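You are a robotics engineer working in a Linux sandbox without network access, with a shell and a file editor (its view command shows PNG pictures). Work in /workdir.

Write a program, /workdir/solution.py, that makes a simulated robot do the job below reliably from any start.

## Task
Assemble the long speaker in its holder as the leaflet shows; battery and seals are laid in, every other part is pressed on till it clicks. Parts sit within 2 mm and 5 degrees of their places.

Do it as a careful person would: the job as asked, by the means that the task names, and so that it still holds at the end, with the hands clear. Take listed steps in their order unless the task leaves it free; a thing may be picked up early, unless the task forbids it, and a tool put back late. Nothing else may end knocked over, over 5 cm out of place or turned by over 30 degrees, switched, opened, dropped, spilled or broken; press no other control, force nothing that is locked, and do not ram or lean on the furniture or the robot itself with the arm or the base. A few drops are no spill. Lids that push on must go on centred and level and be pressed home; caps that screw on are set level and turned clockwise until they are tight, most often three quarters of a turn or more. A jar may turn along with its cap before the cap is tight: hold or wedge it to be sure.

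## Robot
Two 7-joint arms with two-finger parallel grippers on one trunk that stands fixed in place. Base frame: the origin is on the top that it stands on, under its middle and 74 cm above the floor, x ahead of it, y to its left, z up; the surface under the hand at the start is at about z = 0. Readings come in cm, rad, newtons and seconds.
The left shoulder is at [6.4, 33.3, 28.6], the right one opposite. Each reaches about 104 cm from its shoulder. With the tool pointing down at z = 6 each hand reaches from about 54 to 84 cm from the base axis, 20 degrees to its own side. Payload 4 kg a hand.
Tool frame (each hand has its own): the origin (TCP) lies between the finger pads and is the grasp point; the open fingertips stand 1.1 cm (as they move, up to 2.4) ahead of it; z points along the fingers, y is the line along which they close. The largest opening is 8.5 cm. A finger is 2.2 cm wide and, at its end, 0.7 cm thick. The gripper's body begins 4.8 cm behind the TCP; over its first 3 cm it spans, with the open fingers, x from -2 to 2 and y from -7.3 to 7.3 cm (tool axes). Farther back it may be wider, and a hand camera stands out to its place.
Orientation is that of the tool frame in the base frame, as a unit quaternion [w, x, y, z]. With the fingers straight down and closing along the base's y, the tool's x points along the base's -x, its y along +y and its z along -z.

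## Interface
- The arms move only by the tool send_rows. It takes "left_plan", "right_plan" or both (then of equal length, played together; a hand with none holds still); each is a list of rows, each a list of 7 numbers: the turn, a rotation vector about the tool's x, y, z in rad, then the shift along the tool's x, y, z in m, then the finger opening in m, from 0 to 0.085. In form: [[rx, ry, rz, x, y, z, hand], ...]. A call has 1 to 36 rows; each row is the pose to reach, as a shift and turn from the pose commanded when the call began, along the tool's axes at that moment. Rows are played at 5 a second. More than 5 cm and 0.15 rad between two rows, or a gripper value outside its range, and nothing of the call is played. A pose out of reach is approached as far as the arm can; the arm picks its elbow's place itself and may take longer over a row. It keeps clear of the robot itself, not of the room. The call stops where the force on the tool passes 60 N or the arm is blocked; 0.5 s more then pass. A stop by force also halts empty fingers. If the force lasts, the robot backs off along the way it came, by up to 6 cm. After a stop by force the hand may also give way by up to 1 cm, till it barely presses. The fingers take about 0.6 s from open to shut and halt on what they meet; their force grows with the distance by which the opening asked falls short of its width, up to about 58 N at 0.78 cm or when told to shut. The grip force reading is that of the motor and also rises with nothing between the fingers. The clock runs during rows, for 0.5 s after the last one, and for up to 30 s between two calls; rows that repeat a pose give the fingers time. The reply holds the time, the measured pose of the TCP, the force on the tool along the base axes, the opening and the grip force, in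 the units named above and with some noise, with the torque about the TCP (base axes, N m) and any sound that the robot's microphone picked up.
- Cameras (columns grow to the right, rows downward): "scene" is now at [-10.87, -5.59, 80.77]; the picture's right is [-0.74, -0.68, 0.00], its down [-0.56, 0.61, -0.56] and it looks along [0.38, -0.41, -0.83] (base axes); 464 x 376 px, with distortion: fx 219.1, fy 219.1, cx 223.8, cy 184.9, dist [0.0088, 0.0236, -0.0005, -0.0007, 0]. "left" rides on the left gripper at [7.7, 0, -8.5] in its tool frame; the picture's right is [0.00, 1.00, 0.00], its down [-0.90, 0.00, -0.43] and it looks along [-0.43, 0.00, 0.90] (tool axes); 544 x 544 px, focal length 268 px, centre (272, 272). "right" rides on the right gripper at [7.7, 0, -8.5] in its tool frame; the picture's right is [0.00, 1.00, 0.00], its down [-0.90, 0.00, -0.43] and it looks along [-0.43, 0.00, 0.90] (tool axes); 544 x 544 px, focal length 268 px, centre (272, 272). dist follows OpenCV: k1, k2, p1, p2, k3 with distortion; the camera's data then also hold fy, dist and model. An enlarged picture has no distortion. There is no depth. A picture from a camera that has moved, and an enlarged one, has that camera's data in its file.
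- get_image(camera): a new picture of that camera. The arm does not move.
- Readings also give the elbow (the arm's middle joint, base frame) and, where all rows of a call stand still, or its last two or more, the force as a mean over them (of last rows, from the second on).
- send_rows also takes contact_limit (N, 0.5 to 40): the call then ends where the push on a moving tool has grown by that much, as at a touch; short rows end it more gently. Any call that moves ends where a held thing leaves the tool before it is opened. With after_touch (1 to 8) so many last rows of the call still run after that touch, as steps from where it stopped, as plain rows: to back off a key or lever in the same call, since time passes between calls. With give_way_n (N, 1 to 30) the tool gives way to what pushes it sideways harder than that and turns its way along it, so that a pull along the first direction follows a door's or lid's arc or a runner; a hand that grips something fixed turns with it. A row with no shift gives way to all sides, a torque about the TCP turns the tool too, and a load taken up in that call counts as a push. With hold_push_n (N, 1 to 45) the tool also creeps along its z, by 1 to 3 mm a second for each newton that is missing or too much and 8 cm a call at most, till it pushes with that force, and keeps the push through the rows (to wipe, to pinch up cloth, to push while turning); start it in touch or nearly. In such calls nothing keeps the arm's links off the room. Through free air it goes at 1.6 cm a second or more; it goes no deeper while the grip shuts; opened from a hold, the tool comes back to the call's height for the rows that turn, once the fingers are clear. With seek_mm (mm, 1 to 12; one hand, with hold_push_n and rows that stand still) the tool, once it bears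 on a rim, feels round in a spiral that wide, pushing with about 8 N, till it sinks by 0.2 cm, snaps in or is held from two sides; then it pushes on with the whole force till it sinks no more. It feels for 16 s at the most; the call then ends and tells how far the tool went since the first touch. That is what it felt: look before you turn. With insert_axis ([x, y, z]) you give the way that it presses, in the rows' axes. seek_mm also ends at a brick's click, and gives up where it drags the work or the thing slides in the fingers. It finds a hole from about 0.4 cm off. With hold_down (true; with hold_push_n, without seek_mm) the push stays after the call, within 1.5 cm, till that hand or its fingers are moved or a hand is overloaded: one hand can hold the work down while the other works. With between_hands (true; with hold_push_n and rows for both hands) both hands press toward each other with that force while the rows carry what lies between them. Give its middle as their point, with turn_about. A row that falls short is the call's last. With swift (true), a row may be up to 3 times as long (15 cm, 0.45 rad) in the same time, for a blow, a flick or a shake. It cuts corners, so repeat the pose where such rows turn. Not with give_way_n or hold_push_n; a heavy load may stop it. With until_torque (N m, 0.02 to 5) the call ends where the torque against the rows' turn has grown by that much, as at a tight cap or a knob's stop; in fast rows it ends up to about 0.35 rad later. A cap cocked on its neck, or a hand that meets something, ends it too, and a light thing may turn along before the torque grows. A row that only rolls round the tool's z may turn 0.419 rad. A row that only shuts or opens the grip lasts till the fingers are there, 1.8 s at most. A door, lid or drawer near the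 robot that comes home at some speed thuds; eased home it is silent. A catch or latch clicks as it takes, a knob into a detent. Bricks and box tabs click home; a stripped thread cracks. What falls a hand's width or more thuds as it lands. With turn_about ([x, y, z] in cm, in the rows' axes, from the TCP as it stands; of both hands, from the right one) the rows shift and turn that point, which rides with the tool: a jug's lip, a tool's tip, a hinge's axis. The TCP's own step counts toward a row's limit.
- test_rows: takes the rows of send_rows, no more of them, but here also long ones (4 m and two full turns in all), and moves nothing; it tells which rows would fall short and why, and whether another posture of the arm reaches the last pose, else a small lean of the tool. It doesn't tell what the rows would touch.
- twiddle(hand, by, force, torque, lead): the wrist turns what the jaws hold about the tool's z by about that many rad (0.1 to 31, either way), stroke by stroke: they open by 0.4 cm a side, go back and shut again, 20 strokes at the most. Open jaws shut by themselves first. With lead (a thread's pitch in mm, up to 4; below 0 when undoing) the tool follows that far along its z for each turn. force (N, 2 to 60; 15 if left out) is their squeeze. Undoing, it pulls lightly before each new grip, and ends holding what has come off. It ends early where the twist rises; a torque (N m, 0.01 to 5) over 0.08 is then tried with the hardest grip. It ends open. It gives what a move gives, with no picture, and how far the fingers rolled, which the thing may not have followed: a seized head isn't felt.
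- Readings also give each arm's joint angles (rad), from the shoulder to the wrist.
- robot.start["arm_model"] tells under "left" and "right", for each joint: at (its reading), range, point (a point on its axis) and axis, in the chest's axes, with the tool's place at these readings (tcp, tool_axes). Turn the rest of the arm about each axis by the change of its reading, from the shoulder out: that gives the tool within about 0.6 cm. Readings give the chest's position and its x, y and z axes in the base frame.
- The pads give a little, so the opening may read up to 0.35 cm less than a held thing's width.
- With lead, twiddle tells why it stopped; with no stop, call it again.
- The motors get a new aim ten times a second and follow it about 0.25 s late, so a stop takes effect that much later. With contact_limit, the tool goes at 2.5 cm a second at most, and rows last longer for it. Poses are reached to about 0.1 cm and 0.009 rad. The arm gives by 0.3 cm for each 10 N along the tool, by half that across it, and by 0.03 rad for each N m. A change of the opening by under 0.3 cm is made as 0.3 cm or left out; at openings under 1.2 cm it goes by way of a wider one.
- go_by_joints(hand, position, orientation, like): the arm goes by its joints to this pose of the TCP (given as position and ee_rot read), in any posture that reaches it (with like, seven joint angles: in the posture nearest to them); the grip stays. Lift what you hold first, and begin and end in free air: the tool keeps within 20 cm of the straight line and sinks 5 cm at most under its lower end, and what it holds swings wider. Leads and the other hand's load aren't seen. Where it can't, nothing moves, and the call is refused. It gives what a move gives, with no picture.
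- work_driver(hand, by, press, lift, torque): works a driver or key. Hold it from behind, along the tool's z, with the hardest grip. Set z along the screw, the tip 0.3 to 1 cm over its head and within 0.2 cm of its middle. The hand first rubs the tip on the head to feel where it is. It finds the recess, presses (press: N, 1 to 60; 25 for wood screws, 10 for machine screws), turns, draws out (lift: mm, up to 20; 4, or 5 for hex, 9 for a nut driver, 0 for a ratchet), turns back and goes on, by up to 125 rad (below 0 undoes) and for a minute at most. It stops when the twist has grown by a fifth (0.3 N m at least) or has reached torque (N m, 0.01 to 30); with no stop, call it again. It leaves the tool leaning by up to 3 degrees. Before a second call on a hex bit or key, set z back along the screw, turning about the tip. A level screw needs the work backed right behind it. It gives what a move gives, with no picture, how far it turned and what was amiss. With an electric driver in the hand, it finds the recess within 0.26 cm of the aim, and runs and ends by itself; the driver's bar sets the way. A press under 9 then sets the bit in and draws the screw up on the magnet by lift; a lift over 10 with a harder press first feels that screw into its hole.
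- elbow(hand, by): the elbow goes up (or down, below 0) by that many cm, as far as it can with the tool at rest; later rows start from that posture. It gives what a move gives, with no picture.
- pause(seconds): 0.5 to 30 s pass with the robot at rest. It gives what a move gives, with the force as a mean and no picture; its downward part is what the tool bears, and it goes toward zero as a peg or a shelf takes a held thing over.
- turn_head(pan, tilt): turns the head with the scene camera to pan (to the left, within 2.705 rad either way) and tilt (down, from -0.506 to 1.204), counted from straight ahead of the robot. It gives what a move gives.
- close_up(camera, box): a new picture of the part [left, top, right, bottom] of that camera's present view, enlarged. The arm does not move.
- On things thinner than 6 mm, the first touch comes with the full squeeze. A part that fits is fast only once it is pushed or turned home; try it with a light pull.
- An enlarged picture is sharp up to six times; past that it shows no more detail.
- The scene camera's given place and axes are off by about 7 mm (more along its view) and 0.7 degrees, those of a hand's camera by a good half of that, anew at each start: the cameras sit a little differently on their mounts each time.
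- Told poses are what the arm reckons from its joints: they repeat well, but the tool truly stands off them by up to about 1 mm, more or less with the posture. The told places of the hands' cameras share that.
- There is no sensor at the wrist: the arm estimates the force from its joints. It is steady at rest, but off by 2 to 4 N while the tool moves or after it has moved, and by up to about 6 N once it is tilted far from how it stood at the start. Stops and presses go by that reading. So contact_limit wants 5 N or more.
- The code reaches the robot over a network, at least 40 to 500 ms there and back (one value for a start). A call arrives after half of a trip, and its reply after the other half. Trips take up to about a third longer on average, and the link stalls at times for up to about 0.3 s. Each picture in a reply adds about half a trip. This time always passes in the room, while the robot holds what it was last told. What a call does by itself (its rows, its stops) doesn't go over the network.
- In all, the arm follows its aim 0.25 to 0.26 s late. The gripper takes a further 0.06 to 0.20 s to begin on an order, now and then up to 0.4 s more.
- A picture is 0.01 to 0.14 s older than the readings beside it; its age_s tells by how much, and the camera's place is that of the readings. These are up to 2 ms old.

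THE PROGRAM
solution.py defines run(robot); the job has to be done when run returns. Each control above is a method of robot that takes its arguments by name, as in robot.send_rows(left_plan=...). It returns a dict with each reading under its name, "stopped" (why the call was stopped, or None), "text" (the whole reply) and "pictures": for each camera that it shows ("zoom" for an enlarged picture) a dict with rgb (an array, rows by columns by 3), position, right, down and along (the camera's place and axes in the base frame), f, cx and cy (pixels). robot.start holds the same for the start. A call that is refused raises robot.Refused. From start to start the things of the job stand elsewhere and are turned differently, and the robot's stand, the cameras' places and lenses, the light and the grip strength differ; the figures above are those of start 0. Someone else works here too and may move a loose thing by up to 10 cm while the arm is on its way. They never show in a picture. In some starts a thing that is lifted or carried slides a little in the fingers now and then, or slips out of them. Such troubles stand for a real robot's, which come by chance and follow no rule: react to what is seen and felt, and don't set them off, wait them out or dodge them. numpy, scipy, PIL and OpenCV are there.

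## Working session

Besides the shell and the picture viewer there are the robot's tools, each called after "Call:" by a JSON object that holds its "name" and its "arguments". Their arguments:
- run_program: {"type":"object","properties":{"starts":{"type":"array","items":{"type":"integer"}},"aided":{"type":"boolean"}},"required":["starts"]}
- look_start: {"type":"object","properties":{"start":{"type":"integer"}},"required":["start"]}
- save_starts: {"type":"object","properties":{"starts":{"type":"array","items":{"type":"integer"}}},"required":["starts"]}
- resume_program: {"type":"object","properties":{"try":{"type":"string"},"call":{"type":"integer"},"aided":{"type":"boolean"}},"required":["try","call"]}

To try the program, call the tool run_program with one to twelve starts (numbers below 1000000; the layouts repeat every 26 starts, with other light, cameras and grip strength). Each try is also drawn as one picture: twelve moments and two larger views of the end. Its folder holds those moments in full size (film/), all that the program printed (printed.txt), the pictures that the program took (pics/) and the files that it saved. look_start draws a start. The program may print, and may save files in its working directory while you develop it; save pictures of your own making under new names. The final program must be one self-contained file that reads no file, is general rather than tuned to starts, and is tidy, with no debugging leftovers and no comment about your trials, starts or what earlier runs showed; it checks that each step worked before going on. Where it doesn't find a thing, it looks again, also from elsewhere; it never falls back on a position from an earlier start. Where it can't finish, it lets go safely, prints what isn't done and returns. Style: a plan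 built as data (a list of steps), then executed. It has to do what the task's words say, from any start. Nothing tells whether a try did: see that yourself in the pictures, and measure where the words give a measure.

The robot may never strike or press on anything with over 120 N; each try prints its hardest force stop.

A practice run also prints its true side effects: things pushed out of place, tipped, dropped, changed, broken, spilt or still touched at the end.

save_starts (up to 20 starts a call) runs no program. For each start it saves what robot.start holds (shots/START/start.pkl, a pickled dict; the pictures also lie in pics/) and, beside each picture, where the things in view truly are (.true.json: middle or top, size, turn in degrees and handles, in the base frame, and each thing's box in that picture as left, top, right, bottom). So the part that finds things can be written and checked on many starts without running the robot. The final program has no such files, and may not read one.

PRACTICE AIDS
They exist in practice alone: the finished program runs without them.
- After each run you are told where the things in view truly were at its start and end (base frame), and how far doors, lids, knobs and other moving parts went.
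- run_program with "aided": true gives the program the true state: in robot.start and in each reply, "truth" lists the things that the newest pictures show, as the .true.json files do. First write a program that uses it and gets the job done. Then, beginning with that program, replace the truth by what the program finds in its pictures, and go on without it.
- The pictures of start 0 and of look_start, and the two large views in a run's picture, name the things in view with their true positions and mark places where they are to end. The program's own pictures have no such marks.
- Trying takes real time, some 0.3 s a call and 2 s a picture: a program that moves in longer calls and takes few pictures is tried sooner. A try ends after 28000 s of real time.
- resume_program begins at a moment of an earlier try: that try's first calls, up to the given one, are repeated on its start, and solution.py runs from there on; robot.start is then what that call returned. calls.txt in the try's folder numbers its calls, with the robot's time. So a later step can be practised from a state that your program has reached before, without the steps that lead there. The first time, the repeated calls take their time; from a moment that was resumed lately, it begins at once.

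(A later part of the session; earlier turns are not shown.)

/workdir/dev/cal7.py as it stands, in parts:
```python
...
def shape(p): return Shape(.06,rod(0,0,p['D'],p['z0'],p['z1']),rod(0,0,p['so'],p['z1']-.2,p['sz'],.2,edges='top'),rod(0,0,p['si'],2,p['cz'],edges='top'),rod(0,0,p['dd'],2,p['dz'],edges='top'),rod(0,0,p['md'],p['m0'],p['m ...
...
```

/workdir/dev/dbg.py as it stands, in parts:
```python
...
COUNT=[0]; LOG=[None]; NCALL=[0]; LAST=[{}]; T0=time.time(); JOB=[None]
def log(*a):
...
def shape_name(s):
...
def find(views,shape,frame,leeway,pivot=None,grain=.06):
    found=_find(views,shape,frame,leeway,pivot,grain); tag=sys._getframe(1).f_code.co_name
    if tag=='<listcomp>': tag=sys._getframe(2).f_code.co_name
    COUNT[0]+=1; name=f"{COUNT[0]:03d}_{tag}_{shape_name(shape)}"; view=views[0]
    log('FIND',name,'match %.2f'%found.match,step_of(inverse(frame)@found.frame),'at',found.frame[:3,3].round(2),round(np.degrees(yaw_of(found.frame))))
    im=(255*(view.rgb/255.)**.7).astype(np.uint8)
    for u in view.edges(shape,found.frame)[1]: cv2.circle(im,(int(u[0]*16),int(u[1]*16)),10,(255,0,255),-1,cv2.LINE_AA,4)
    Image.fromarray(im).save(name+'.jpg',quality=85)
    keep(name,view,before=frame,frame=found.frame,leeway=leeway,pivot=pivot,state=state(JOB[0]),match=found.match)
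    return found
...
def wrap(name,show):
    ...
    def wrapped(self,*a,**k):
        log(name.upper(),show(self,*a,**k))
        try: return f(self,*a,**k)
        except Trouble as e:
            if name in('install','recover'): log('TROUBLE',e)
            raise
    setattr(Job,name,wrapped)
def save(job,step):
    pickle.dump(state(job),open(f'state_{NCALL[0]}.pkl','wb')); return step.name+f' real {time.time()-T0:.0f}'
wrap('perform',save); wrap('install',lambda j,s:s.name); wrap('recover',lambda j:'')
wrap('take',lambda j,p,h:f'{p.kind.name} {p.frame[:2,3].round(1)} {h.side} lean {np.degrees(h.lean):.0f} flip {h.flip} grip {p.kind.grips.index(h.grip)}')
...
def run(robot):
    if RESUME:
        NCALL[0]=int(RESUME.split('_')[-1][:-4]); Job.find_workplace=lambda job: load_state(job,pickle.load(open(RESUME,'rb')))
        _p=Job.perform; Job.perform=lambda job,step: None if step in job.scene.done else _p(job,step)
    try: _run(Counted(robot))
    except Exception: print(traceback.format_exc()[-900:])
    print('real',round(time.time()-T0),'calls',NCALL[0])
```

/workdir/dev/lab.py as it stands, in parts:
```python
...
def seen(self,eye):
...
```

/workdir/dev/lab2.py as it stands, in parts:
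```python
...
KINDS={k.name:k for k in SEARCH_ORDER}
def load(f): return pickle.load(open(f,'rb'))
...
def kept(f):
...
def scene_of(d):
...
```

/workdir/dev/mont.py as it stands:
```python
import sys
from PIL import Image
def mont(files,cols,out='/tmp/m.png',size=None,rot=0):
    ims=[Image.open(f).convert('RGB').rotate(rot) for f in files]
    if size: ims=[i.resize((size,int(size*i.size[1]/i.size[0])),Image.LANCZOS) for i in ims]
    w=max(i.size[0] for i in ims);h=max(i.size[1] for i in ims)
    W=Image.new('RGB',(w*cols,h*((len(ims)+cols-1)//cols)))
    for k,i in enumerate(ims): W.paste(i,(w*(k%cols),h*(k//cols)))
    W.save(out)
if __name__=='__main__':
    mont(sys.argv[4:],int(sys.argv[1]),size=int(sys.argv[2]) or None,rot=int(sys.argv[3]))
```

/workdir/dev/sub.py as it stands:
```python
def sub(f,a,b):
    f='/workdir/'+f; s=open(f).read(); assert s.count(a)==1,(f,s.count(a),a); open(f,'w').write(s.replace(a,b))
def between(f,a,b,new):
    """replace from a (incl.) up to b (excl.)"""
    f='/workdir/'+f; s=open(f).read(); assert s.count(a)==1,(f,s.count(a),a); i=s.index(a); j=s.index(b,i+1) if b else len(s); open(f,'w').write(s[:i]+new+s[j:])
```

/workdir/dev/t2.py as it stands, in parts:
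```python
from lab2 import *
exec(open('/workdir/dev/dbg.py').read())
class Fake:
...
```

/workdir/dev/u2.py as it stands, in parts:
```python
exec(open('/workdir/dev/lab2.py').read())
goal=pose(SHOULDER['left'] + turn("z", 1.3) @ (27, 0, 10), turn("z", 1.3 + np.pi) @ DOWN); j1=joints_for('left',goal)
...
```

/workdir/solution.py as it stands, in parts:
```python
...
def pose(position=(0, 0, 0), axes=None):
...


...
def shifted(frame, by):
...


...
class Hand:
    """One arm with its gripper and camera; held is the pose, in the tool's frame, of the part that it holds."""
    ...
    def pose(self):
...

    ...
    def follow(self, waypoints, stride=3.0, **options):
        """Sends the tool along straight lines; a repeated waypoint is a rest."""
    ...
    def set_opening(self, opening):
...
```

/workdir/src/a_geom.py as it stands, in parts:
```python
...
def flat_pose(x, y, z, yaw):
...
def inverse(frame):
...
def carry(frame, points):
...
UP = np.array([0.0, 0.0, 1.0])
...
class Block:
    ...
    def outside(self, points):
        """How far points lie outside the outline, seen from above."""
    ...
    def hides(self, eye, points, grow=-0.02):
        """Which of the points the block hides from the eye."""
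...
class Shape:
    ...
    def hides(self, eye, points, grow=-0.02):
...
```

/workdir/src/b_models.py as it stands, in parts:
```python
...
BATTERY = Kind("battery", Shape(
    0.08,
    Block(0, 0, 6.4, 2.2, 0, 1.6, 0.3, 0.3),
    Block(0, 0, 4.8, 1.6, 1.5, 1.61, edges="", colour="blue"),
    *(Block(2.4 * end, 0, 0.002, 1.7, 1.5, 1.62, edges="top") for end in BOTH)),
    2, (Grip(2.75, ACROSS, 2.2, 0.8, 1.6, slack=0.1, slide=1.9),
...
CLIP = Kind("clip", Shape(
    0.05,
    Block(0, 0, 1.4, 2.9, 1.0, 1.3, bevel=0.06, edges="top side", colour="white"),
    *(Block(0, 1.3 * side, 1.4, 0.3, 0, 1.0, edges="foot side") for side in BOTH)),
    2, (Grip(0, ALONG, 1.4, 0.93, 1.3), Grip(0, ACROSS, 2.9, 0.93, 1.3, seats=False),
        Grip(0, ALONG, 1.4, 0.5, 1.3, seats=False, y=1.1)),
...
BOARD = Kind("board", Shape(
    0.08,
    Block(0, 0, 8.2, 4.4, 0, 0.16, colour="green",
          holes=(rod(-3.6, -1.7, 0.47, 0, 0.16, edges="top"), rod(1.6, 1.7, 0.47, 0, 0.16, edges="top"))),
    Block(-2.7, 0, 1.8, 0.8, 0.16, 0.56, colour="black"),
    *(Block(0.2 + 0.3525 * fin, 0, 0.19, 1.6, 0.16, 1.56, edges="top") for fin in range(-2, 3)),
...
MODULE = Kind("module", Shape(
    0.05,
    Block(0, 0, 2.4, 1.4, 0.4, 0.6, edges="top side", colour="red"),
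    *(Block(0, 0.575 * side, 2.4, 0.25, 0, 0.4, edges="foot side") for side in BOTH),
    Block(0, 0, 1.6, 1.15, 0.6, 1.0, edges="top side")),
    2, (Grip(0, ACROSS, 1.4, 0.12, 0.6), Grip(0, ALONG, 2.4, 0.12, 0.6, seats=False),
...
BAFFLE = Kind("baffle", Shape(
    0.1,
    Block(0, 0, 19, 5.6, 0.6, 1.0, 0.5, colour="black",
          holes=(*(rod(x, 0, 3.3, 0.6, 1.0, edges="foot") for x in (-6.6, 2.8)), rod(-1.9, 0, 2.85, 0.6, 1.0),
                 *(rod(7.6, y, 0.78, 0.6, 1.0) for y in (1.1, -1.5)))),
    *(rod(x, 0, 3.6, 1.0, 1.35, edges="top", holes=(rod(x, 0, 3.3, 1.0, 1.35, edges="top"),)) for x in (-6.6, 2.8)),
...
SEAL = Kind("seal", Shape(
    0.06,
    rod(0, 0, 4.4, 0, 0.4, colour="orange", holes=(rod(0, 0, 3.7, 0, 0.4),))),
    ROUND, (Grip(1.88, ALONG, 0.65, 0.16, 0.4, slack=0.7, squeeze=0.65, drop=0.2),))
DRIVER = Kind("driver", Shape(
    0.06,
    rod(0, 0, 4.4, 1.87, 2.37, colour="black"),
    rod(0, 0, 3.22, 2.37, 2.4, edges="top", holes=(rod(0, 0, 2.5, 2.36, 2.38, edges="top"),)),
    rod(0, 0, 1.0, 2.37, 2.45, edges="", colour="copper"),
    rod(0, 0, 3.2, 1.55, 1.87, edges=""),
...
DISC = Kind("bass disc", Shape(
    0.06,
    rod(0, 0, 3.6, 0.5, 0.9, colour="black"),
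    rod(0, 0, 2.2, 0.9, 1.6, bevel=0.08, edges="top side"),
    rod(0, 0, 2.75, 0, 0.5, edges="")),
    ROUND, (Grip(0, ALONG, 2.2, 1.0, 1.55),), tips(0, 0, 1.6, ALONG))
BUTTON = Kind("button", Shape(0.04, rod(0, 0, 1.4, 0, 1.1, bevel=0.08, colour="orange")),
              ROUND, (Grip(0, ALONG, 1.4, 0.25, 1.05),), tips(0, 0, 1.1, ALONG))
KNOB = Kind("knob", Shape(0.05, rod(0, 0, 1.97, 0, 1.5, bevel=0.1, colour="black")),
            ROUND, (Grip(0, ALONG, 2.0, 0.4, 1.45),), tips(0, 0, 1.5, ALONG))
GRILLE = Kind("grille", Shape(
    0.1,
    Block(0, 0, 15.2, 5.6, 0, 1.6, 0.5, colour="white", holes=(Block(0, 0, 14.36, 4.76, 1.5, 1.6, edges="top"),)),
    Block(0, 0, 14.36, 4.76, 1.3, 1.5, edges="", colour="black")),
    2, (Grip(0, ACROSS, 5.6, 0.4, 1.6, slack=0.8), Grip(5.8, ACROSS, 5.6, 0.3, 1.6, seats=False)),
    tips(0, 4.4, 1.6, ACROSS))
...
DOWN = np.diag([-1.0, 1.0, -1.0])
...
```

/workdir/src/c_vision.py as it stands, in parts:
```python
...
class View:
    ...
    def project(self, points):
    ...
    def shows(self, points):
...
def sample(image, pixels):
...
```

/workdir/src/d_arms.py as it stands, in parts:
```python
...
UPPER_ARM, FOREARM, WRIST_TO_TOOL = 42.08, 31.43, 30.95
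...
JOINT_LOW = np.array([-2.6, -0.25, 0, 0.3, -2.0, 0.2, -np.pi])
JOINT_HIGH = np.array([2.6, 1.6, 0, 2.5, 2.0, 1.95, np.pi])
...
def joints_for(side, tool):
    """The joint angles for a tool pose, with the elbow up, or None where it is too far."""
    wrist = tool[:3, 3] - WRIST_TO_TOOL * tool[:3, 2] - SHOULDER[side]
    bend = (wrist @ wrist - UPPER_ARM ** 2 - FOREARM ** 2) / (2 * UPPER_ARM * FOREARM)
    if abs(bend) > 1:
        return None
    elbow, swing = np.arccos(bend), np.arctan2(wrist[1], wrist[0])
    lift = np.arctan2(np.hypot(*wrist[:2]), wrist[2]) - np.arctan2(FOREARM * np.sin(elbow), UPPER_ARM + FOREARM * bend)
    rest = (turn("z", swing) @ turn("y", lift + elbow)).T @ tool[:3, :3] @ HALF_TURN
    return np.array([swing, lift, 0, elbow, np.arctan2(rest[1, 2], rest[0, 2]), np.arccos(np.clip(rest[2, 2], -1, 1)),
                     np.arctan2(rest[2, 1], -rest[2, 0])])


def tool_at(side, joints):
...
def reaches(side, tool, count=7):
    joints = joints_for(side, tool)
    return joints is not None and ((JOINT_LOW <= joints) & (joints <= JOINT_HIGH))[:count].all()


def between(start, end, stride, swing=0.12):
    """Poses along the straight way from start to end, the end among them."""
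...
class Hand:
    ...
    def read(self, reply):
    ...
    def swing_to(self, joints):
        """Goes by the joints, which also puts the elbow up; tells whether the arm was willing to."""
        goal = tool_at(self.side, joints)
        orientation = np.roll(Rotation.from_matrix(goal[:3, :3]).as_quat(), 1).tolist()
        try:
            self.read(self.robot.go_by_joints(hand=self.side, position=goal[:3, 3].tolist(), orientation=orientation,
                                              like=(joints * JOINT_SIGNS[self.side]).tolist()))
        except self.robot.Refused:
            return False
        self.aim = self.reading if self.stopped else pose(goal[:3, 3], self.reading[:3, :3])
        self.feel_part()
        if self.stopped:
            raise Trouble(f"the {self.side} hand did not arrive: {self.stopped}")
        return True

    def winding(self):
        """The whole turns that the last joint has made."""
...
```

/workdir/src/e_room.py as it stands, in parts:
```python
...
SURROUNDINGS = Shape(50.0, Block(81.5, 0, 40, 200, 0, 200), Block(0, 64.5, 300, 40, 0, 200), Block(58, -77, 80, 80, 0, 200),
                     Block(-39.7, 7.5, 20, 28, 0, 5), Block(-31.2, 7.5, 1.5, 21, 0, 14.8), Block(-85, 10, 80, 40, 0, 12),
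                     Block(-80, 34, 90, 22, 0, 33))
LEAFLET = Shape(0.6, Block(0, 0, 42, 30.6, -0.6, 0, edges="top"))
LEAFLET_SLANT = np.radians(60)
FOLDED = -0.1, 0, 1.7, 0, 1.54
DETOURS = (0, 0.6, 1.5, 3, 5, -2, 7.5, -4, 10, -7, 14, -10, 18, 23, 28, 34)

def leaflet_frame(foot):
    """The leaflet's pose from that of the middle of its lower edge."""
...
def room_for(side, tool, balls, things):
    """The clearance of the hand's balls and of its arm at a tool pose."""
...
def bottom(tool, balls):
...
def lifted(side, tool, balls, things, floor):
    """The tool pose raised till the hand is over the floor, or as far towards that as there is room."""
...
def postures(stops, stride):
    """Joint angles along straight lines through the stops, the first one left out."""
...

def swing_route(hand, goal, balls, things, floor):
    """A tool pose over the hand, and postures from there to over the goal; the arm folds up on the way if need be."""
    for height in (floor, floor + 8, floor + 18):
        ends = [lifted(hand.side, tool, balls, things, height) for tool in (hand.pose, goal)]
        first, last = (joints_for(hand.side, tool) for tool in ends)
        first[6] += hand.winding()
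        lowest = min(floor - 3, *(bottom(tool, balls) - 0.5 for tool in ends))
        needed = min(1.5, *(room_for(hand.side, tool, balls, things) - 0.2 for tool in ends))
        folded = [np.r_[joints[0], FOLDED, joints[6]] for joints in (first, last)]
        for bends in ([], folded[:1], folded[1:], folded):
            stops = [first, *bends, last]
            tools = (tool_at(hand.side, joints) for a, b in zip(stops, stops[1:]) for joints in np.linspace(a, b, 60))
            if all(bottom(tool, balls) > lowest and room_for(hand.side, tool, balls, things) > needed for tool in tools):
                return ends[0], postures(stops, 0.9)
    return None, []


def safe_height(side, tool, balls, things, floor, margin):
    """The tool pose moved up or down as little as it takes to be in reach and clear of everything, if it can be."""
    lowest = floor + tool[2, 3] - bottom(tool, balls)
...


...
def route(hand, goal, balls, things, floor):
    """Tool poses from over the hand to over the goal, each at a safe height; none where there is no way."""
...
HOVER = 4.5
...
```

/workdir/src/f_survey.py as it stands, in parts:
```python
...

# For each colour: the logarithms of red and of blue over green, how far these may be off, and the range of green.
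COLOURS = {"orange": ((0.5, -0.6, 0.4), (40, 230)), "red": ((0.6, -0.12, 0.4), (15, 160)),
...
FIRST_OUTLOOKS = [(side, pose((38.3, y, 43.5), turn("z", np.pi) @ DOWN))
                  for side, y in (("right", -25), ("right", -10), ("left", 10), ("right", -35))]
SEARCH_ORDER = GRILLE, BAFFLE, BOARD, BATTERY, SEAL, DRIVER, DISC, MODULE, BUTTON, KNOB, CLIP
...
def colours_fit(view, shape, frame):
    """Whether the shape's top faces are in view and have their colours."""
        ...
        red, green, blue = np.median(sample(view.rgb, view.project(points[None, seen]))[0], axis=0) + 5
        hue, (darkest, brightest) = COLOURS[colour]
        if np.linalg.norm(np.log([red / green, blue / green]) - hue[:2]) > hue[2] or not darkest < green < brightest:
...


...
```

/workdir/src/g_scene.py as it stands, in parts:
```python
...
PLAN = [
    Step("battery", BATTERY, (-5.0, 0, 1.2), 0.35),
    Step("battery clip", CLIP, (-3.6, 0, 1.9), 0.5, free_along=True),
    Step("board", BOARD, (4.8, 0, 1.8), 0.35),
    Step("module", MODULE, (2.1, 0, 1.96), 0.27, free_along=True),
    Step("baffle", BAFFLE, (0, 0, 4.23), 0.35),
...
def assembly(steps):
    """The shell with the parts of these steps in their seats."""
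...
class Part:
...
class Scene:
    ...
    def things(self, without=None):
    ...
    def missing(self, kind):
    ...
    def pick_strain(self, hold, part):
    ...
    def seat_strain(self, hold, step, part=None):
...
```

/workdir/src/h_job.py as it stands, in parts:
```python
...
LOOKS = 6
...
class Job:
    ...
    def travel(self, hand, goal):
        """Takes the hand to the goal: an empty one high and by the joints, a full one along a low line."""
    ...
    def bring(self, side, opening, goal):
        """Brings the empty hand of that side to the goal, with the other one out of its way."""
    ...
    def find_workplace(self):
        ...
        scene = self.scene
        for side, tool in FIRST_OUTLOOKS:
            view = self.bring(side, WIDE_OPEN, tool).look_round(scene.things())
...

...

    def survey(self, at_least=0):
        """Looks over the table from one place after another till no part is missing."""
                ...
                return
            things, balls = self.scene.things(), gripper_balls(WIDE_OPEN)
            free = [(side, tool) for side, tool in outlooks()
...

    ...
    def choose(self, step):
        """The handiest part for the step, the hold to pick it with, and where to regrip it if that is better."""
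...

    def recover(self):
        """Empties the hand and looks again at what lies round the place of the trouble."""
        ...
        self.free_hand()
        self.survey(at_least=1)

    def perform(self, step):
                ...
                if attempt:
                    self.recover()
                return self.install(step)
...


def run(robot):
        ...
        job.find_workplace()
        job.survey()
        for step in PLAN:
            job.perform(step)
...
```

```bash
cd /workdir/runs/; grep -v "take_stock" 035_start28/log.txt | cut -c1-170 | sed -n '/PERFORM battery/,$p' | head -60
```

```text
[82] PERFORM battery real 193
[82] INSTALL battery
[82] TAKE battery [ 17.8 -24.4] left lean 5 flip True grip 0
[83]    r swing_to swing_to [ 13.25 -58.95  38.34] F [-0. -1. -1.] w 8.51 g 0.1 t 150.9 j3 0.01  
[84]    r follow swing [ 13.2 -59.   38.6] F [ 0. -1. -2.] w 8.51 g 0.2 t 151.9 j3 0.01  
[87] FIND 076_calibrate_fingers match 0.76 [-0.214  0.218  0.887 -0.005  0.005 -0.001] at [-0.21  0.22  0.89] 0
[87] FIND 077_calibrate_fingers match 0.77 [ 0.001 -0.002  0.012 -0.002  0.003 -0.002] at [-0.21  0.22  0.9 ] 0
[88]    l follow glide [21.18 35.47 17.82] F [1. 2. 2.] w 4.71 g 0.0 t 181.1 j3 -0.55  
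[89]    l follow glide [27.96 15.92 15.4 ] F [-0.  2.  1.] w 4.71 g 0.0 t 186.4 j3 -1.30  
[90]    l follow glide [24.23 -1.48 15.24] F [-1.  1.  2.] w 4.71 g 0.0 t 191.4 j3 -1.34  
[91]    l follow glide [ 18.94 -26.71   7.94] F [0. 2. 0.] w 4.71 g 0.1 t 196.5 j3 -1.07  
[92] FIND 078_take_battery match 0.58 [ 0.271  0.348 -0.025 -0.    -0.001 -0.003] at [ 18.25 -24.49  -0.03] -62
[93]    l follow take [ 19.47 -26.76   4.65] F [1. 0. 2.] w 2.93 g 0.0 t 199.2 j3 -1.04  
[94]    l follow take [ 19.46 -26.82   3.34] F [0. 0. 1.] w 2.93 g 0.0 t 200.8 j3 -1.02  
[95]    l set_opening take [ 19.46 -26.82   3.35] F [0. 0. 1.] w 2.2 g 18.7 t 202.0 j3 -1.02  
[96] FIT  sight_held match 0.59 [ 0.034  0.013 -0.017 -0.001 -0.003  0.004]
[96] FIND 079_sight_held_battery match 0.66 [-0.123 -0.001 -0.178  0.     0.016  0.001] at [ 18.19 -24.39  -0.18] -62
[97]    l follow take [ 19.45 -26.83   4.91] F [ 1. -0.  0.] w 2.2 g 17.8 t 203.8 j3 -1.05  
[98]    l follow glide [ 22.76 -30.8    9.35] F [1. 1. 2.] w 1.81 g 0.0 t 205.7 j3 -1.09  stopped in row 6 (left hand): the held thing left the tool
[98] TROUBLE it is not between the fingers
[98] RECOVER 
[99]    l set_opening free_hand [ 22.78 -30.79   9.36] F [0. 1. 2.] w 2.13 g 0.2 t 206.7 j3 -1.09  
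[100]    l follow free_hand [ 22.78 -30.78  13.89] F [ 0. -0. -1.] w 2.13 g 0.0 t 209.3 j3 -1.10  
[101]    l follow swing [ 22.78 -30.78  13.88] F [ 0. -0. -1.] w 8.51 g 0.0 t 213.9 j3 -1.10  
[102]    l swing_to swing_to [ 25.64 -17.38  20.03] F [-1.  2.  0.] w 8.51 g 0.1 t 217.6 j3 -0.01  
[103]    l follow swing [ 25.54 -17.31  19.96] F [-1.  1.  1.] w 8.51 g 0.0 t 218.6 j3 -0.01  
[107] ROUND 080_round left [ 26. -17.  20.]
[107]   seen battery 0.69@23.1,-24.5
[108] FIND 086_confirm_part_battery match 0.62 [-0.026 -0.034  0.02  -0.001  0.001 -0.001] at [ 23.11 -24.49   0.05] 121
[108]   seen seal 
[108]   seen module 0.28@19.6,-43.4
[109]    l swing_to swing_to [15.89  7.54 38.62] F [-0.  1.  2.] w 8.51 g 0.1 t 231.1 j3 -0.04  
[110]    l swing_to swing_to [31.43 23.21 38.63] F [0. 0. 0.] w 8.51 g 0.0 t 234.2 j3 0.07  
[111]    l swing_to swing_to [30.22 45.16 38.58] F [0. 0. 1.] w 8.51 g 0.1 t 237.0 j3 0.03  
[112]    l swing_to swing_to [13.24 59.05 38.62] F [0. 1. 1.] w 8.51 g 0.1 t 239.9 j3 0.08  
[113]    l follow swing [13.2  59.06 38.61] F [ 0. -1.  1.] w 8.51 g 0.0 t 241.0 j3 0.09  
[114]    r swing_to swing_to [ 24.82 -52.34  37.99] F [-1. -1.  1.] w 8.51 g 0.1 t 244.7 j3 0.06  
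[115]    r swing_to swing_to [ 31.87 -40.97  37.69] F [ 0. -2. -0.] w 8.51 g 0.0 t 248.3 j3 0.04  
[116]    r follow swing [ 31.89 -40.99  38.  ] F [ 1. -1. -1.] w 8.51 g 0.0 t 249.3 j3 0.04  
[120] ROUND 087_round right [ 32. -41.  38.]
[120]   seen seal 0.78@46.2,-39.4 0.61@43.0,-79.6
[121] FIND 096_confirm_part_seal match 0.77 [-0.028  0.055 -0.017  0.001  0.001  0.   ] at [ 43.01 -79.54  -0.02] 0
[121]   seen module 0.68@18.5,-43.7 0.30@41.5,-79.6
[122] FIND 097_confirm_part_module match 0.60 [ 0.012  0.026 -0.007  0.001  0.    -0.009] at [ 18.53 -43.7   -0.01] 166
[123]    r swing_to swing_to [ 19.34 -67.71  37.73] F [ 0.  1. -0.] w 8.51 g 0.0 t 271.6 j3 -0.10  
[124]    r follow swing [ 19.44 -67.48  37.99] F [-1. -1. -2.] w 8.51 g 0.1 t 272.6 j3 -0.10  
[128] ROUND 098_round right [ 20. -67.  38.]
[128]   seen seal 0.79@46.7,-39.2 0.67@43.4,-79.5
[129] FIND 106_confirm_part_seal match 0.76 [-0.039  0.009 -0.012  0.     0.     0.   ] at [ 43.38 -79.44  -0.01] 0
[129]   seen module 0.70@18.8,-43.6 0.36@48.7,-38.2 0.33@43.7,-77.9
[130] FIND 107_confirm_part_module match 0.62 [ 0.014  0.046 -0.02  -0.     0.001 -0.004] at [ 18.82 -43.64  -0.02] 166
[131] FIND 108_confirm_part_module match 0.21 [ 0.047  0.082 -0.001 -0.     0.     0.043] at [ 48.59 -38.24  -0.  ] 124
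[132]    r follow glide [ 28.99 -61.97  37.95] F [ 0. -1. -1.] w 8.51 g 0.1 t 285.8 j3 0.03  
[136] ROUND 109_round right [ 29. -62.  38.]
[136]   seen seal 0.78@46.6,-39.1 0.74@43.4,-79.3
[137] FIND 119_confirm_part_seal match 0.72 [ 0.007 -0.017 -0.023  0.001  0.001  0.   ] at [ 43.37 -79.28  -0.03] 0
[137]   seen module 0.67@18.9,-43.5 0.31@45.3,-40.0 0.25@44.3,-81.2 0.24@43.3,-81.3
[138] FIND 120_confirm_part_module match 0.56 [-0.001  0.051 -0.011 -0.001  0.    -0.01 ] at [ 18.86 -43.54  -0.02] 166
[139]    r swing_to swing_to [ 37.68 -37.76  38.03] F [ 0. -1. -1.] w 8.51 g 0.0 t 301.6 j3 0.30  
[140]    r swing_to swing_to [ 28.36 -17.78  37.73] F [ 0. -1.  0.] w 8.51 g 0.1 t 306.8 j3 0.05  
```

```bash
cd /workdir; python dev/mont.py 3 544 0 runs/035_start27/{011*,073*,074*,079*}.jpg runs/035_start28/{096*,097*}.jpg
```

```text
(no output)
```

View /tmp/m.png

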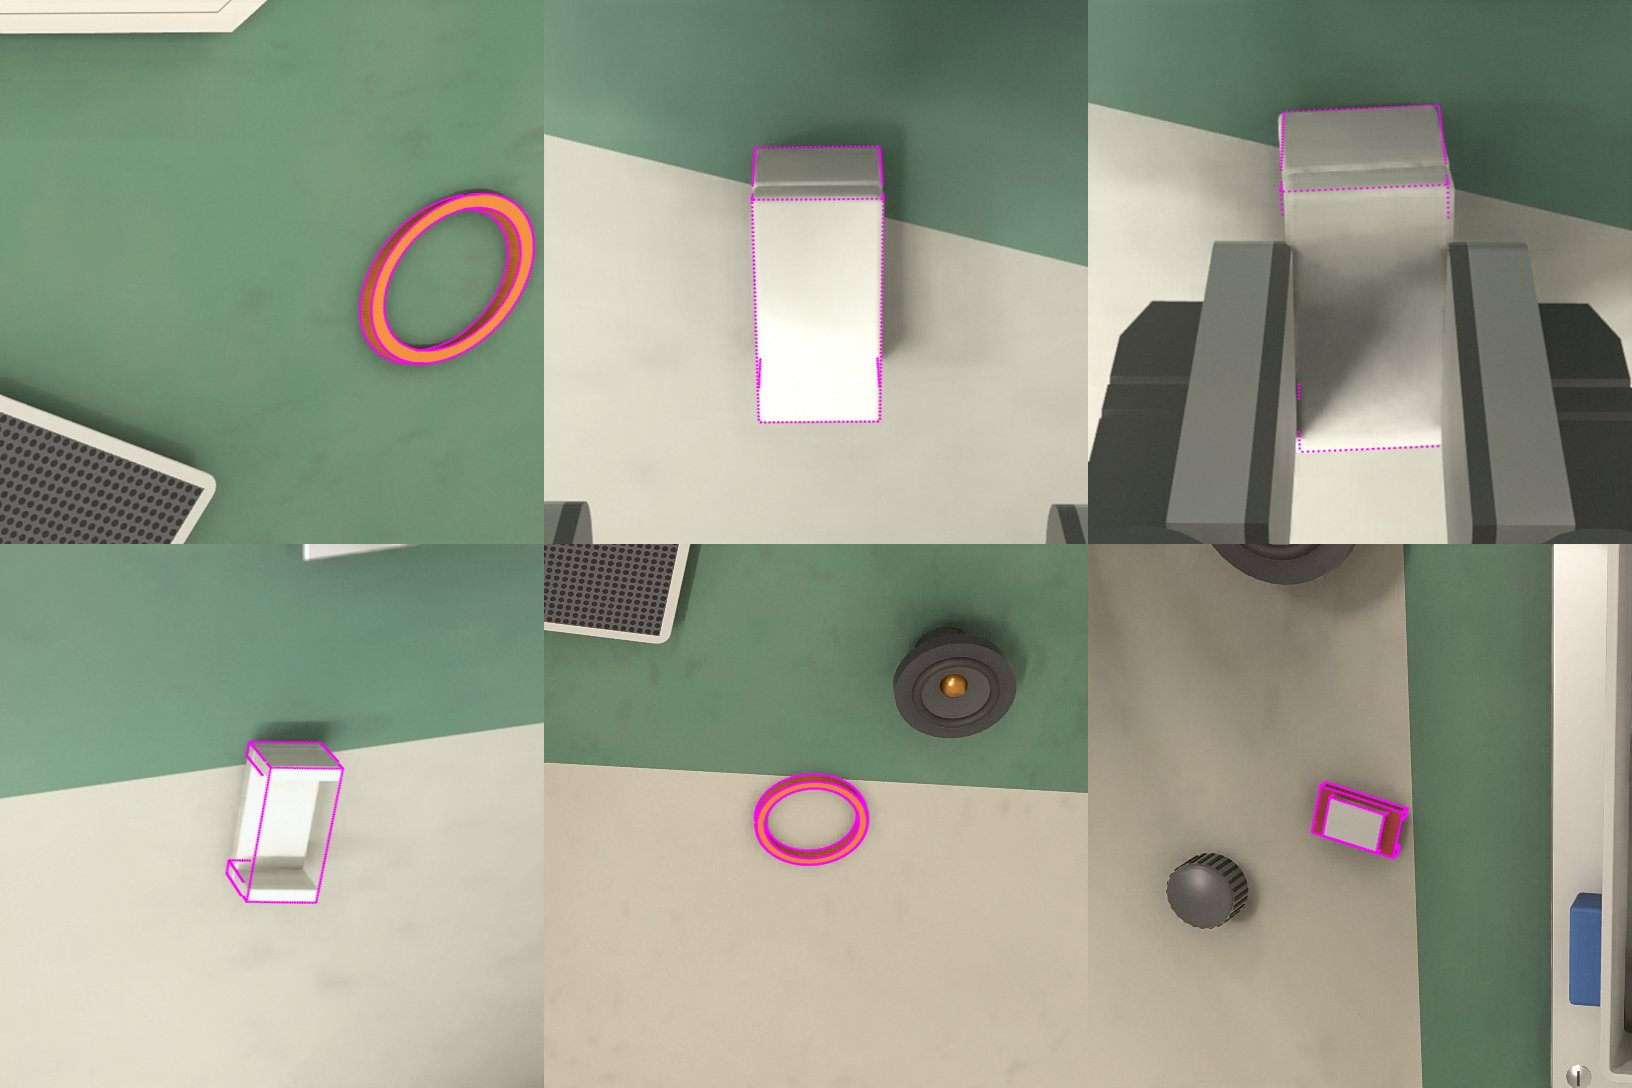

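```bash
cd /workdir; cat > dev/x6.py <<'EOF'

def run(robot):
    h=Hand(robot,'left'); h.mount_error=np.eye(4); h.opening=0.; h.set_opening(0); print(h.width,h.pose[:3,3])
    p=h.pose
    for k in range(1,7):
        s=h.follow([shifted(p,np.array([1.1*k,-1.3*k,min(k*2.2,4.5)]))]*1,3.); r=robot.get_image(camera='left')
        print(k,h.pose[:3,3].round(1),h.width,h.force,s,[(t['name'],t['centre'],t.get('tilt'),t['yaw']) for t in r['truth'] if 'battery' in t['name']],r['clock'])
        if s: break
EOF
cat src/*.py dev/x6.py > solution.py
```

```text
(no output)
```

Call:
{"name": "resume_program", "arguments": {"try": "035_start28", "call": 97, "aided": true}}

```text
start 28: the program crashed; ended at 206 s after 3 calls; force stops 0; side effects: none; picture: runs/036_start28/film.png
truly, at the start (base frame, cm): battery pack middle [18.2, -24.5, 0.8], turned -62.0 degrees; orange seal middle [46.3, -39.2, 0.2], turned 84.0 degrees; orange seal middle [43.2, -79.5, 0.2], turned -25.0 degrees; white battery clip middle [32.0, -17.8, 0.7], turned -69.0 degrees; circuit board middle [38.7, -29.5, 2.2], turned 48.0 degrees; black baffle middle [17.9, -14.4, 0.9], turned -5.0 degrees; bar driver middle [17.3, -34.8, 1.3], turned 3.0 degrees; bar driver middle [47.0, -70.8, 1.3], turned 178.0 degrees; silver bass disc middle [12.7, -71.4, 0.8], turned -75.0 degrees; orange power button middle [43.8, -50.2, 0.6], turned 116.0 degrees; long grille middle [34.3, -62.4, 0.8], turned -95.0 degrees; header card middle [36.5, -8.8, 7.4], turned -180.0 degrees; short divider middle [43.6, 0.8, 2.1], turned -180.0 degrees; small red speaker middle [44.5, 10.0, 3.4], turned -86.0 degrees; long divider middle [36.5, -5.6, 2.1], turned -180.0 degrees; leaflet middle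 [61.4, -39.7, 13.3], turned -89.0 degrees
truly, at the end (base frame, cm): battery pack middle [20.1, -26.0, 0.8], turned -68.0 degrees; orange seal middle [46.3, -39.2, 0.2], turned 84.0 degrees; white battery clip middle [32.0, -17.8, 0.7], turned -69.0 degrees; circuit board middle [38.7, -29.5, 2.2], turned 48.0 degrees; red wireless module middle [18.5, -43.5, 0.5], turned 166.0 degrees; black baffle middle [17.9, -14.4, 0.9], turned -5.0 degrees; bar driver middle [17.3, -34.8, 1.3], turned 3.0 degrees; bar driver middle [47.0, -70.8, 1.3], turned 178.0 degrees; silver bass disc middle [12.7, -71.4, 0.8], turned -75.0 degrees; ribbed volume knob middle [14.0, -45.9, 0.8], turned -168.0 degrees; orange power button middle [43.8, -50.2, 0.6], turned 116.0 degrees; long grille middle [34.3, -62.4, 0.8], turned -95.0 degrees; long grey shell middle [29.0, -40.0, 2.8], turned -90.0 degrees; header card middle [36.5, -8.8, 7.4], turned -180.0 degrees; long divider middle [36.5, -5.6, 2.1], turned -180.0 degrees; short divider middle [29.4, 0.8, 2.1], turned -180.0 degrees
2.2 [ 19.38 -26.77   4.83]
Traceback (most recent call last):
  File "solution.py", line 1559, in run
    print(k,h.pose[:3,3].round(1),h.width,h.force,s,[(t['name'],t['centre'],t.get('tilt'),t['yaw']) for t in r['truth'] if 'battery' in t['name']],r['clock'])
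                                                                                                                                                   ~^^^^^^^^^
KeyError: 'clock'
```

```bash
cd /workdir
cat > dev/u3.py <<'EOF'
exec(open('/workdir/dev/lab2.py').read())
for f in sorted(glob.glob('runs/03[45]*/*confirm_part*.pkl')):
    v=kept(f); d=v.d; sc=scene_of(d['state']); v.hiders+=sc.things(); kind=KINDS[f.split('confirm_part_')[1][:-4].replace('_',' ')]; shape=kind.shape; frame=d['frame']
    if d['match']<.45: continue
    ok=colours_fit(v,shape,frame)
    eye = carry(inverse(frame), v.eye); share = np.stack(np.meshgrid(*[np.linspace(-0.5, 0.5, 21)] * 2), axis=-1).reshape(-1, 2); o=[]
    for block in (block for block in shape.blocks if block.colour):
        points = np.c_[share * (block.length, block.width) + (block.x, block.y), np.full(len(share), block.top + 0.01)]
        points = carry(frame,points[(block.outside(points) < -0.08) & ~shape.hides(eye, points)]); seen=v.shows(points)
        r,g,b=np.median(sample(v.rgb, v.project(points[None, seen]))[0], axis=0) + 5 if seen.any() else (1,1,1)
        o.append((block.colour,int(seen.sum()),len(seen),np.log([r/g,b/g]).round(2),int(g)))
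    if not ok or kind in(SEAL,MODULE): print(f[5:-4].replace('confirm_part_',''),ok,round(d['match'],2),*o)
EOF
python dev/u3.py
```

```text
034_start26/012_seal True 0.72 ('orange', 42, 52, array([ 0.61, -0.87]), 119)
034_start26/016_module True 0.6 ('red', 99, 99, array([0.61, 0.01]), 109)
034_start26/021_seal True 0.73 ('orange', 52, 52, array([ 0.59, -0.67]), 125)
035_start27/011_seal False 0.76 ('orange', 52, 52, array([ 0.7 , -1.07]), 122)
035_start27/012_seal True 0.76 ('orange', 38, 52, array([ 0.66, -0.93]), 135)
035_start27/016_module True 0.64 ('red', 99, 99, array([ 0.95, -0.15]), 72)
035_start27/031_seal False 0.75 ('orange', 52, 52, array([ 0.72, -1.03]), 111)
035_start27/035_seal False 0.76 ('orange', 52, 52, array([ 0.71, -0.99]), 124)
035_start27/049_seal False 0.75 ('orange', 52, 52, array([ 0.71, -1.04]), 116)
035_start27/061_seal False 0.77 ('orange', 52, 52, array([ 0.69, -1.01]), 124)
035_start27/064_seal True 0.77 ('orange', 52, 52, array([ 0.69, -0.94]), 125)
035_start28/012_seal True 0.78 ('orange', 52, 52, array([ 0.74, -0.88]), 104)
035_start28/016_module False 0.59 ('red', 128, 128, array([ 1.05, -0.18]), 40)
035_start28/028_seal False 0.76 ('orange', 52, 52, array([ 0.78, -1.06]), 81)
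035_start28/029_module False 0.62 ('red', 128, 128, array([ 1.02, -0.18]), 36)
035_start28/042_seal False 0.78 ('orange', 52, 52, array([ 0.77, -1.13]), 95)
035_start28/043_module False 0.61 ('red', 113, 113, array([ 1.06, -0.19]), 41)
035_start28/057_seal False 0.79 ('orange', 38, 52, array([ 0.76, -1.04]), 102)
035_start28/058_module False 0.66 ('red', 141, 141, array([ 1.08, -0.24]), 37)
035_start28/059_module False 0.56 ('red', 0, 167, array([0., 0.]), 1)
035_start28/066_seal False 0.75 ('orange', 29, 52, array([ 0.76, -1.  ]), 101)
035_start28/067_module False 0.66 ('red', 69, 83, array([ 1.05, -0.15]), 43)
035_start28/074_seal False 0.78 ('orange', 52, 52, array([ 0.77, -1.06]), 98)
035_start28/075_module False 0.62 ('red', 115, 115, array([ 1.08, -0.22]), 31)
035_start28/096_seal False 0.77 ('orange', 52, 52, array([ 0.77, -1.05]), 106)
035_start28/097_module False 0.6 ('red', 100, 100, array([ 1.07, -0.2 ]), 38)
035_start28/106_seal False 0.76 ('orange', 52, 52, array([ 0.79, -1.06]), 75)
035_start28/107_module False 0.62 ('red', 128, 128, array([ 1.01, -0.2 ]), 39)
035_start28/119_seal False 0.72 ('orange', 52, 52, array([ 0.76, -1.07]), 99)
035_start28/120_module False 0.56 ('red', 114, 114, array([ 1.01, -0.17]), 38)
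035_start28/133_seal False 0.79 ('orange', 41, 52, array([ 0.76, -1.03]), 98)
035_start28/134_module False 0.66 ('red', 141, 141, array([ 1.09, -0.24]), 33)
035_start28/144_seal False 0.79 ('orange', 52, 52, array([ 0.77, -1.08]), 97)
035_start28/145_module False 0.61 ('red', 113, 113, array([ 1.08, -0.2 ]), 39)
```

```bash
cd /workdir/dev; python - <<'EOF'
from sub import *
f='src/f_survey.py'
between(f,'''# For each colour:''','''FIRST_OUTLOOKS''','''# For each colour: the logarithms of red and of blue over green (up to twice these), their leeway, and green's range.
COLOURS = {"orange": ((0.5, -0.65), 0.4, 40, 230), "red": ((0.6, -0.12), 0.4, 12, 160),
           "blue": ((-0.6, 0.4), 0.45, 30, 230), "green": ((-0.65, -0.45), 0.45, 30, 210),
           "copper": ((0.35, -0.55), 0.5, 25, 261), "black": ((0, -0.03), 0.3, 0, 145),
           "white": ((0, -0.05), 0.27, 90, 261)}
''')
between(f,'''        hue, (darkest, brightest)''','''            return False
    return True''','''        hue, leeway, darkest, brightest = COLOURS[colour]
        tint = np.log([red / green, blue / green])
        off = np.linalg.norm(tint - np.outer(np.linspace(1, 2, 9), hue), axis=1).min()
        if off > leeway or not darkest < green < brightest:
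''')
f='src/d_arms.py'
sub(f,'''with the elbow up, or None where it is too far."""''','''with the elbow up; the arm is stretched where the pose is too far."""''')
sub(f,'''    bend = (wrist @ wrist - UPPER_ARM ** 2 - FOREARM ** 2) / (2 * UPPER_ARM * FOREARM)
    if abs(bend) > 1:
        return None
''','''    bend = np.clip((wrist @ wrist - UPPER_ARM ** 2 - FOREARM ** 2) / (2 * UPPER_ARM * FOREARM), -1, 1)
''')
sub(f,"joints is not None and ((JOINT_LOW","((JOINT_LOW")
f='src/e_room.py'
between(f,'''def swing_route(''','''def safe_height(''','''def bends(first, last):
    """Lists of postures to pass between two others: none, then ever wider and higher ones."""
    yield []
    chance = np.random.default_rng(0)
    for size in np.linspace(0.1, 1, 150):
        for count in (1, 2):
            on_line = first + np.sort(chance.random((count, 1)), axis=0) * (last - first)
            aside = chance.normal((0, -0.5, 0, 0, 0, 0.3, 0), (0.4, 0.4, 0, 0.6, 0.3, 0.4, 0.5), (count, 7))
            yield list(np.clip(on_line + size * aside, np.r_[JOINT_LOW[:6], -9], np.r_[JOINT_HIGH[:6], 9]))


def swing_route(hand, goal, balls, things, floor):
    """A tool pose over the hand, and postures from there to over the goal; none where there is no way."""
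    ends = [lifted(hand.side, tool, balls, things, floor) for tool in (hand.pose, goal)]
    first, last = (joints_for(hand.side, tool) for tool in ends)
    first[6] += hand.winding()
    lowest = min(floor - 2, *(bottom(tool, balls) - 0.5 for tool in ends))
    spare = [room_for(hand.side, tool, balls, things) - 0.2 for tool in ends]

    def clear(joints):
        tool = tool_at(hand.side, joints)
        needed = min(2.0, *(room + 3 * np.abs(joints - end)[:6].max() for room, end in zip(spare, (first, last))))
        return bottom(tool, balls) > lowest and room_for(hand.side, tool, balls, things) > needed

    for stops in ([first, *between_ends, last] for between_ends in bends(first, last)):
        if all(clear(joints) for count in (5, 50) for a, b in zip(stops, stops[1:]) for joints in np.linspace(a, b, count)):
            return ends[0], postures(stops, 0.9)
    return ends[0], []


''')
sub(f,'''FOLDED = -0.1, 0, 1.7, 0, 1.54
''','')
f='src/h_job.py'
between(f,'''    def survey(self''','''            things, balls = self''','''    def survey(self, kinds, at_least=0):
        """Looks over the table from one place after another till no part of these kinds is missing."""
        for look in range(LOOKS):
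            if look >= at_least and not any(map(self.scene.missing, kinds)):
                return
''')
sub(f,"        job.survey()\n","        job.survey(SEARCH_ORDER)\n")
sub(f,"def recover(self):","def recover(self, step):")
sub(f,"self.survey(at_least=1)","self.survey([step.kind], at_least=1)")
sub(f,"self.recover()","self.recover(step)")
f='dev/dbg.py'
sub(f,"wrap('recover',lambda j:'')","wrap('recover',lambda j,s:'')")
sub(f,"            if name in('install','recover'): log('TROUBLE',e)\n","            if name in('install','recover'): log('TROUBLE',e)\n            if name=='install' and 'to be found' in str(e): raise SystemError('lost')\n")
sub(f,"    except Exception: print(traceback.format_exc()[-900:])","    except SystemError as e: print(e)\n    except Exception: print(traceback.format_exc()[-900:])")
sub(f,"    COUNT[0]+=1; name=f\"{COUNT[0]:03d}_{tag}_{shape_name(shape)}\"; view=views[0]\n","    if tag=='take_stock' and found.match>.5: return found\n    COUNT[0]+=1; name=f\"{COUNT[0]:03d}_{tag}_{shape_name(shape)}\"; view=views[0]\n")
EOF
cat > t6.py <<'EOF'
exec(open('/workdir/dev/lab2.py').read())
# offline walk through the whole job with ideal motions: planner + routes
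NAMES={'battery pack':BATTERY,'white battery clip':CLIP,'circuit board':BOARD,'red wireless module':MODULE,'black baffle':BAFFLE,'orange seal':SEAL,'bar driver':DRIVER,'silver bass disc':DISC,'orange power button':BUTTON,'ribbed volume knob':KNOB,'long grille':GRILLE}
class Fake:
    def __init__(s,st): s.start=st
def layout(s):
    seen={}
    for f in glob.glob(f'/workdir/shots/{s}/pics/*.true.json'):
        d=json.load(open(f)); d=d if isinstance(d,list) else d['things']
        for t in d: seen[(t['name'],round(t['centre'][0]/3),round(t['centre'][1]/3))]=t
    return list(seen.values())
def setp(h,T): h.reading=h.aim=T; h.joints=joints_for(h.side,T); h.width=h.opening
def mkjob(s,log):
    job=Job(Fake(load(f'/workdir/shots/{s}/start.pkl'))); sc=job.scene
    for t in layout(s):
        fr=flat_pose(*t['centre'][:2],0,np.radians(t['yaw']))
        if t['name'] in NAMES: sc.loose.append(Part(NAMES[t['name']],fr))
        if t['name']=='header card': sc.shell=flat_pose(t['centre'][0]-7.5,t['centre'][1]-31.2,0,-np.pi/2)
        if t['name']=='long grey shell': sc.shell=flat_pose(*t['centre'][:2],0,-np.pi/2)
    if sc.shell is None: return None
    sc.bench=sc.shell; sc.furniture+=[(SURROUNDINGS,sc.shell),(LEAFLET,leaflet_frame(sc.shell@pose((0,22.5,0))))]
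    def glide(hand,goal,balls,things,floor):
        t=time.time(); w=route(hand,goal,balls,things,floor)
        if not w or not hand.part and np.abs(joints_for(hand.side,goal)-hand.joints).max()>.35 or time.time()-t>2: log.append(f"[{'G' if w else 'noG'}{'c' if hand.part else 'e'} {time.time()-t:.0f}s]")
        if w: setp(hand,goal)
        return bool(w)
    def swing(hand,goal,balls,things,floor):
        t=time.time(); st,w=swing_route(hand,goal,balls,things,floor)
        if not w or hand.part or time.time()-t>2: log.append(f"[{'S' if w else 'noS'}{'c' if hand.part else 'e'} {time.time()-t:.0f}s]")
        if w: setp(hand,goal)
        return bool(w)
    job.glide=glide; job.swing=swing
    for h in job.hands.values(): h.mount_error=np.eye(4)
    return job
if __name__=='__main__':
  for s in map(int,sys.argv[1:]):
    out=[]; job=mkjob(s,out)
    if job is None: continue
    sc=job.scene; t=time.time(); job.bring('right',8.5,FIRST_OUTLOOKS[0][1])
    for step in PLAN:
      if any(p.kind is step.kind for p in sc.loose):
        part=[p for p in sc.loose if p.kind is step.kind][0]
        try:
            for k in range(3):
                part,hold,spot=job.choose(step)
                out.append(f"{hold.side[0]}{np.degrees(hold.lean):.0f}"+('>' if spot is not None else ''))
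                part.frame=sc.pick_strain(hold,part)[1]
                h=job.bring(hold.side,min(hold.grip.width+2.5,8.5),shifted(part.frame@hold.tool,HOVER*UP)); h.opening=hold.grip.width
                setp(h,shifted(part.frame@hold.tool,1.5*UP)); h.part,h.held=part,inverse(hold.tool)
                if spot is not None:
                    job.travel(h,shifted(spot@hold.tool,2.5*UP)); part.frame=spot; h.part=None; continue
                seat=sc.seat_strain(hold,step,part)[1]
                job.travel(h,shifted(seat@hold.tool,(max(assembly(sc.done).high[2]-step.seat[2],0)+1.2)*UP)); h.part=None; break
        except Trouble as e: out.append('XXX '+str(e)); job.hand.part=None
        sc.loose.remove(part)
      else: out.append('-')
      sc.done+=(step,)
    print(s,sc.shell[:2,3].round(),' '.join(out),round(time.time()-t),flush=True)
EOF
(python t6.py $(seq 0 12) > /tmp/a.txt 2>&1 &  python t6.py $(seq 13 25) > /tmp/b.txt 2>&1; wait); cat /tmp/a.txt /tmp/b.txt
```

```text
Still running in the background as job /tmp/bash_jobs.1000/59adbdca1ed6 (pid 5270).
```

```bash
cat /tmp/bash_jobs.1000/59adbdca1ed6/stdout | cut -c1-260
```

```text
0 [ 29. -40.] r-20 r-15 r0 r-5 r0 r0 r15 r5 r15 r0 r0 r0 r0 57
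1 [ 29. -40.] r-10 l-5> r-5 r0 r-5 r0 r0 r0 r-10 r20 r0 r0 r0 r0 65
2 [ 29. -40.] l10 r-5 r0 - r-10 r0 r0 r5 l-10> r0 r0 r0 - r0 67
3 [ 29. -40.] r10 l-20> r-5 r0 r-5 r0 r0 r0 r5 r-25> r0 r0 - - r0 59
4 [ 29. -40.] r30 r-5 r0 l-5> r-5 r0 r0 r0 r5 r0 r-5 r0 r0 r0 70
6 [ 19. -10.] r0 r0 r-5 r-5 r0 r0 l-10 l0 r-5 r0 - l5 XXX no hand can take it from where it lies 77
7 [ 29. -50.] r20 r0 r10 r-25> r0 r0 r0 r0 r0 r5 r0 r0 - r0 56
8 [ 19. -10.] r-10> r0 r0 r-5 - r0 r-10 r-10 l0 r15 r5 - l10 l0 78
9 [ 29. -50.] r-5 l-5> r0 r20 r0 r0 r0 r10 r0 r0 r0 r0 r0 r0 73
10 [ 29. -40.] r-15 l0> r-5 r-15 r-10> r-5 r0 r0 r0 r5 - - r0 r0 r0 66
11 [ 29. -40.] r10 r-5 r-5 r-10 r0 r0 r0 r5 r0 r-5 r0 r0 r30> r0 64
12 [ 29. -40.] r10 r-5 r-5 l-20> r-5 r0 r0 l30> r0 r5 r15 r0 r0 r-5 r0 77
13 [ 29. -50.] r10 l-5> r0 r20 r0> r0 r0 r0 r0 r0 r0 r0 - r5 r0 53
14 [ 29. -40.] r10 r-15 l-5> r-5 r5 r0 r0 r0 r5 r0 r0 r0 r20 r0 64
15 [ 29. -40.] l-5> l10 r-5 r0 - r0 r0 - - - r0 r0 r0 r0 32
16 [19. 10.] l45 r0 r5 r-5> r0 r0 r-5 l-5 l10 r10 r-5 r0 r0 r0 88
17 [ 29. -40.] l-5> l10 r-5 l-5> r-5 r5 r0 r0 r0 r5 l25> r0 r0 r0 r0 r0 76
18 [ 29. -40.] l10 l15 [Gc 6s] r0 r-5 XXX no hand can take it from where it lies l5 - l5 r0 r0 - r0 r0 45
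19 [ 19. -20.] l-10 l0 l-5 l5 l0 l5 l20 r0 - r-10 r0> l-5 - l10 59
20 [ 29. -45.] l15 r-15 l30 - r0 r0 - r0 r0 - XXX no hand can take it from where it lies r0 r0 38
21 [19. 10.] r-5 r0 r0 l50> [noGc 3s] [Sc 0s] l0 l0 l5 l0 l-5 l10 l0 - l0 l0 87
22 [ 24. -35.] l0 l0 l10 r0> l5 l5 r10 r20 r-10 l-10 r-10 r10 r-5 r35 96
23 [ 24. -40.] l5> l5 r-15 r-10 r45> r-15 l10 r-10 r15 r-10 r-5 r-10 r5 r0 r20 57
25 [ 29. -40.] r-10 l-5> r-5 r0 - r0 r0 - r5 r-5 r0 - r0 r0 37
```

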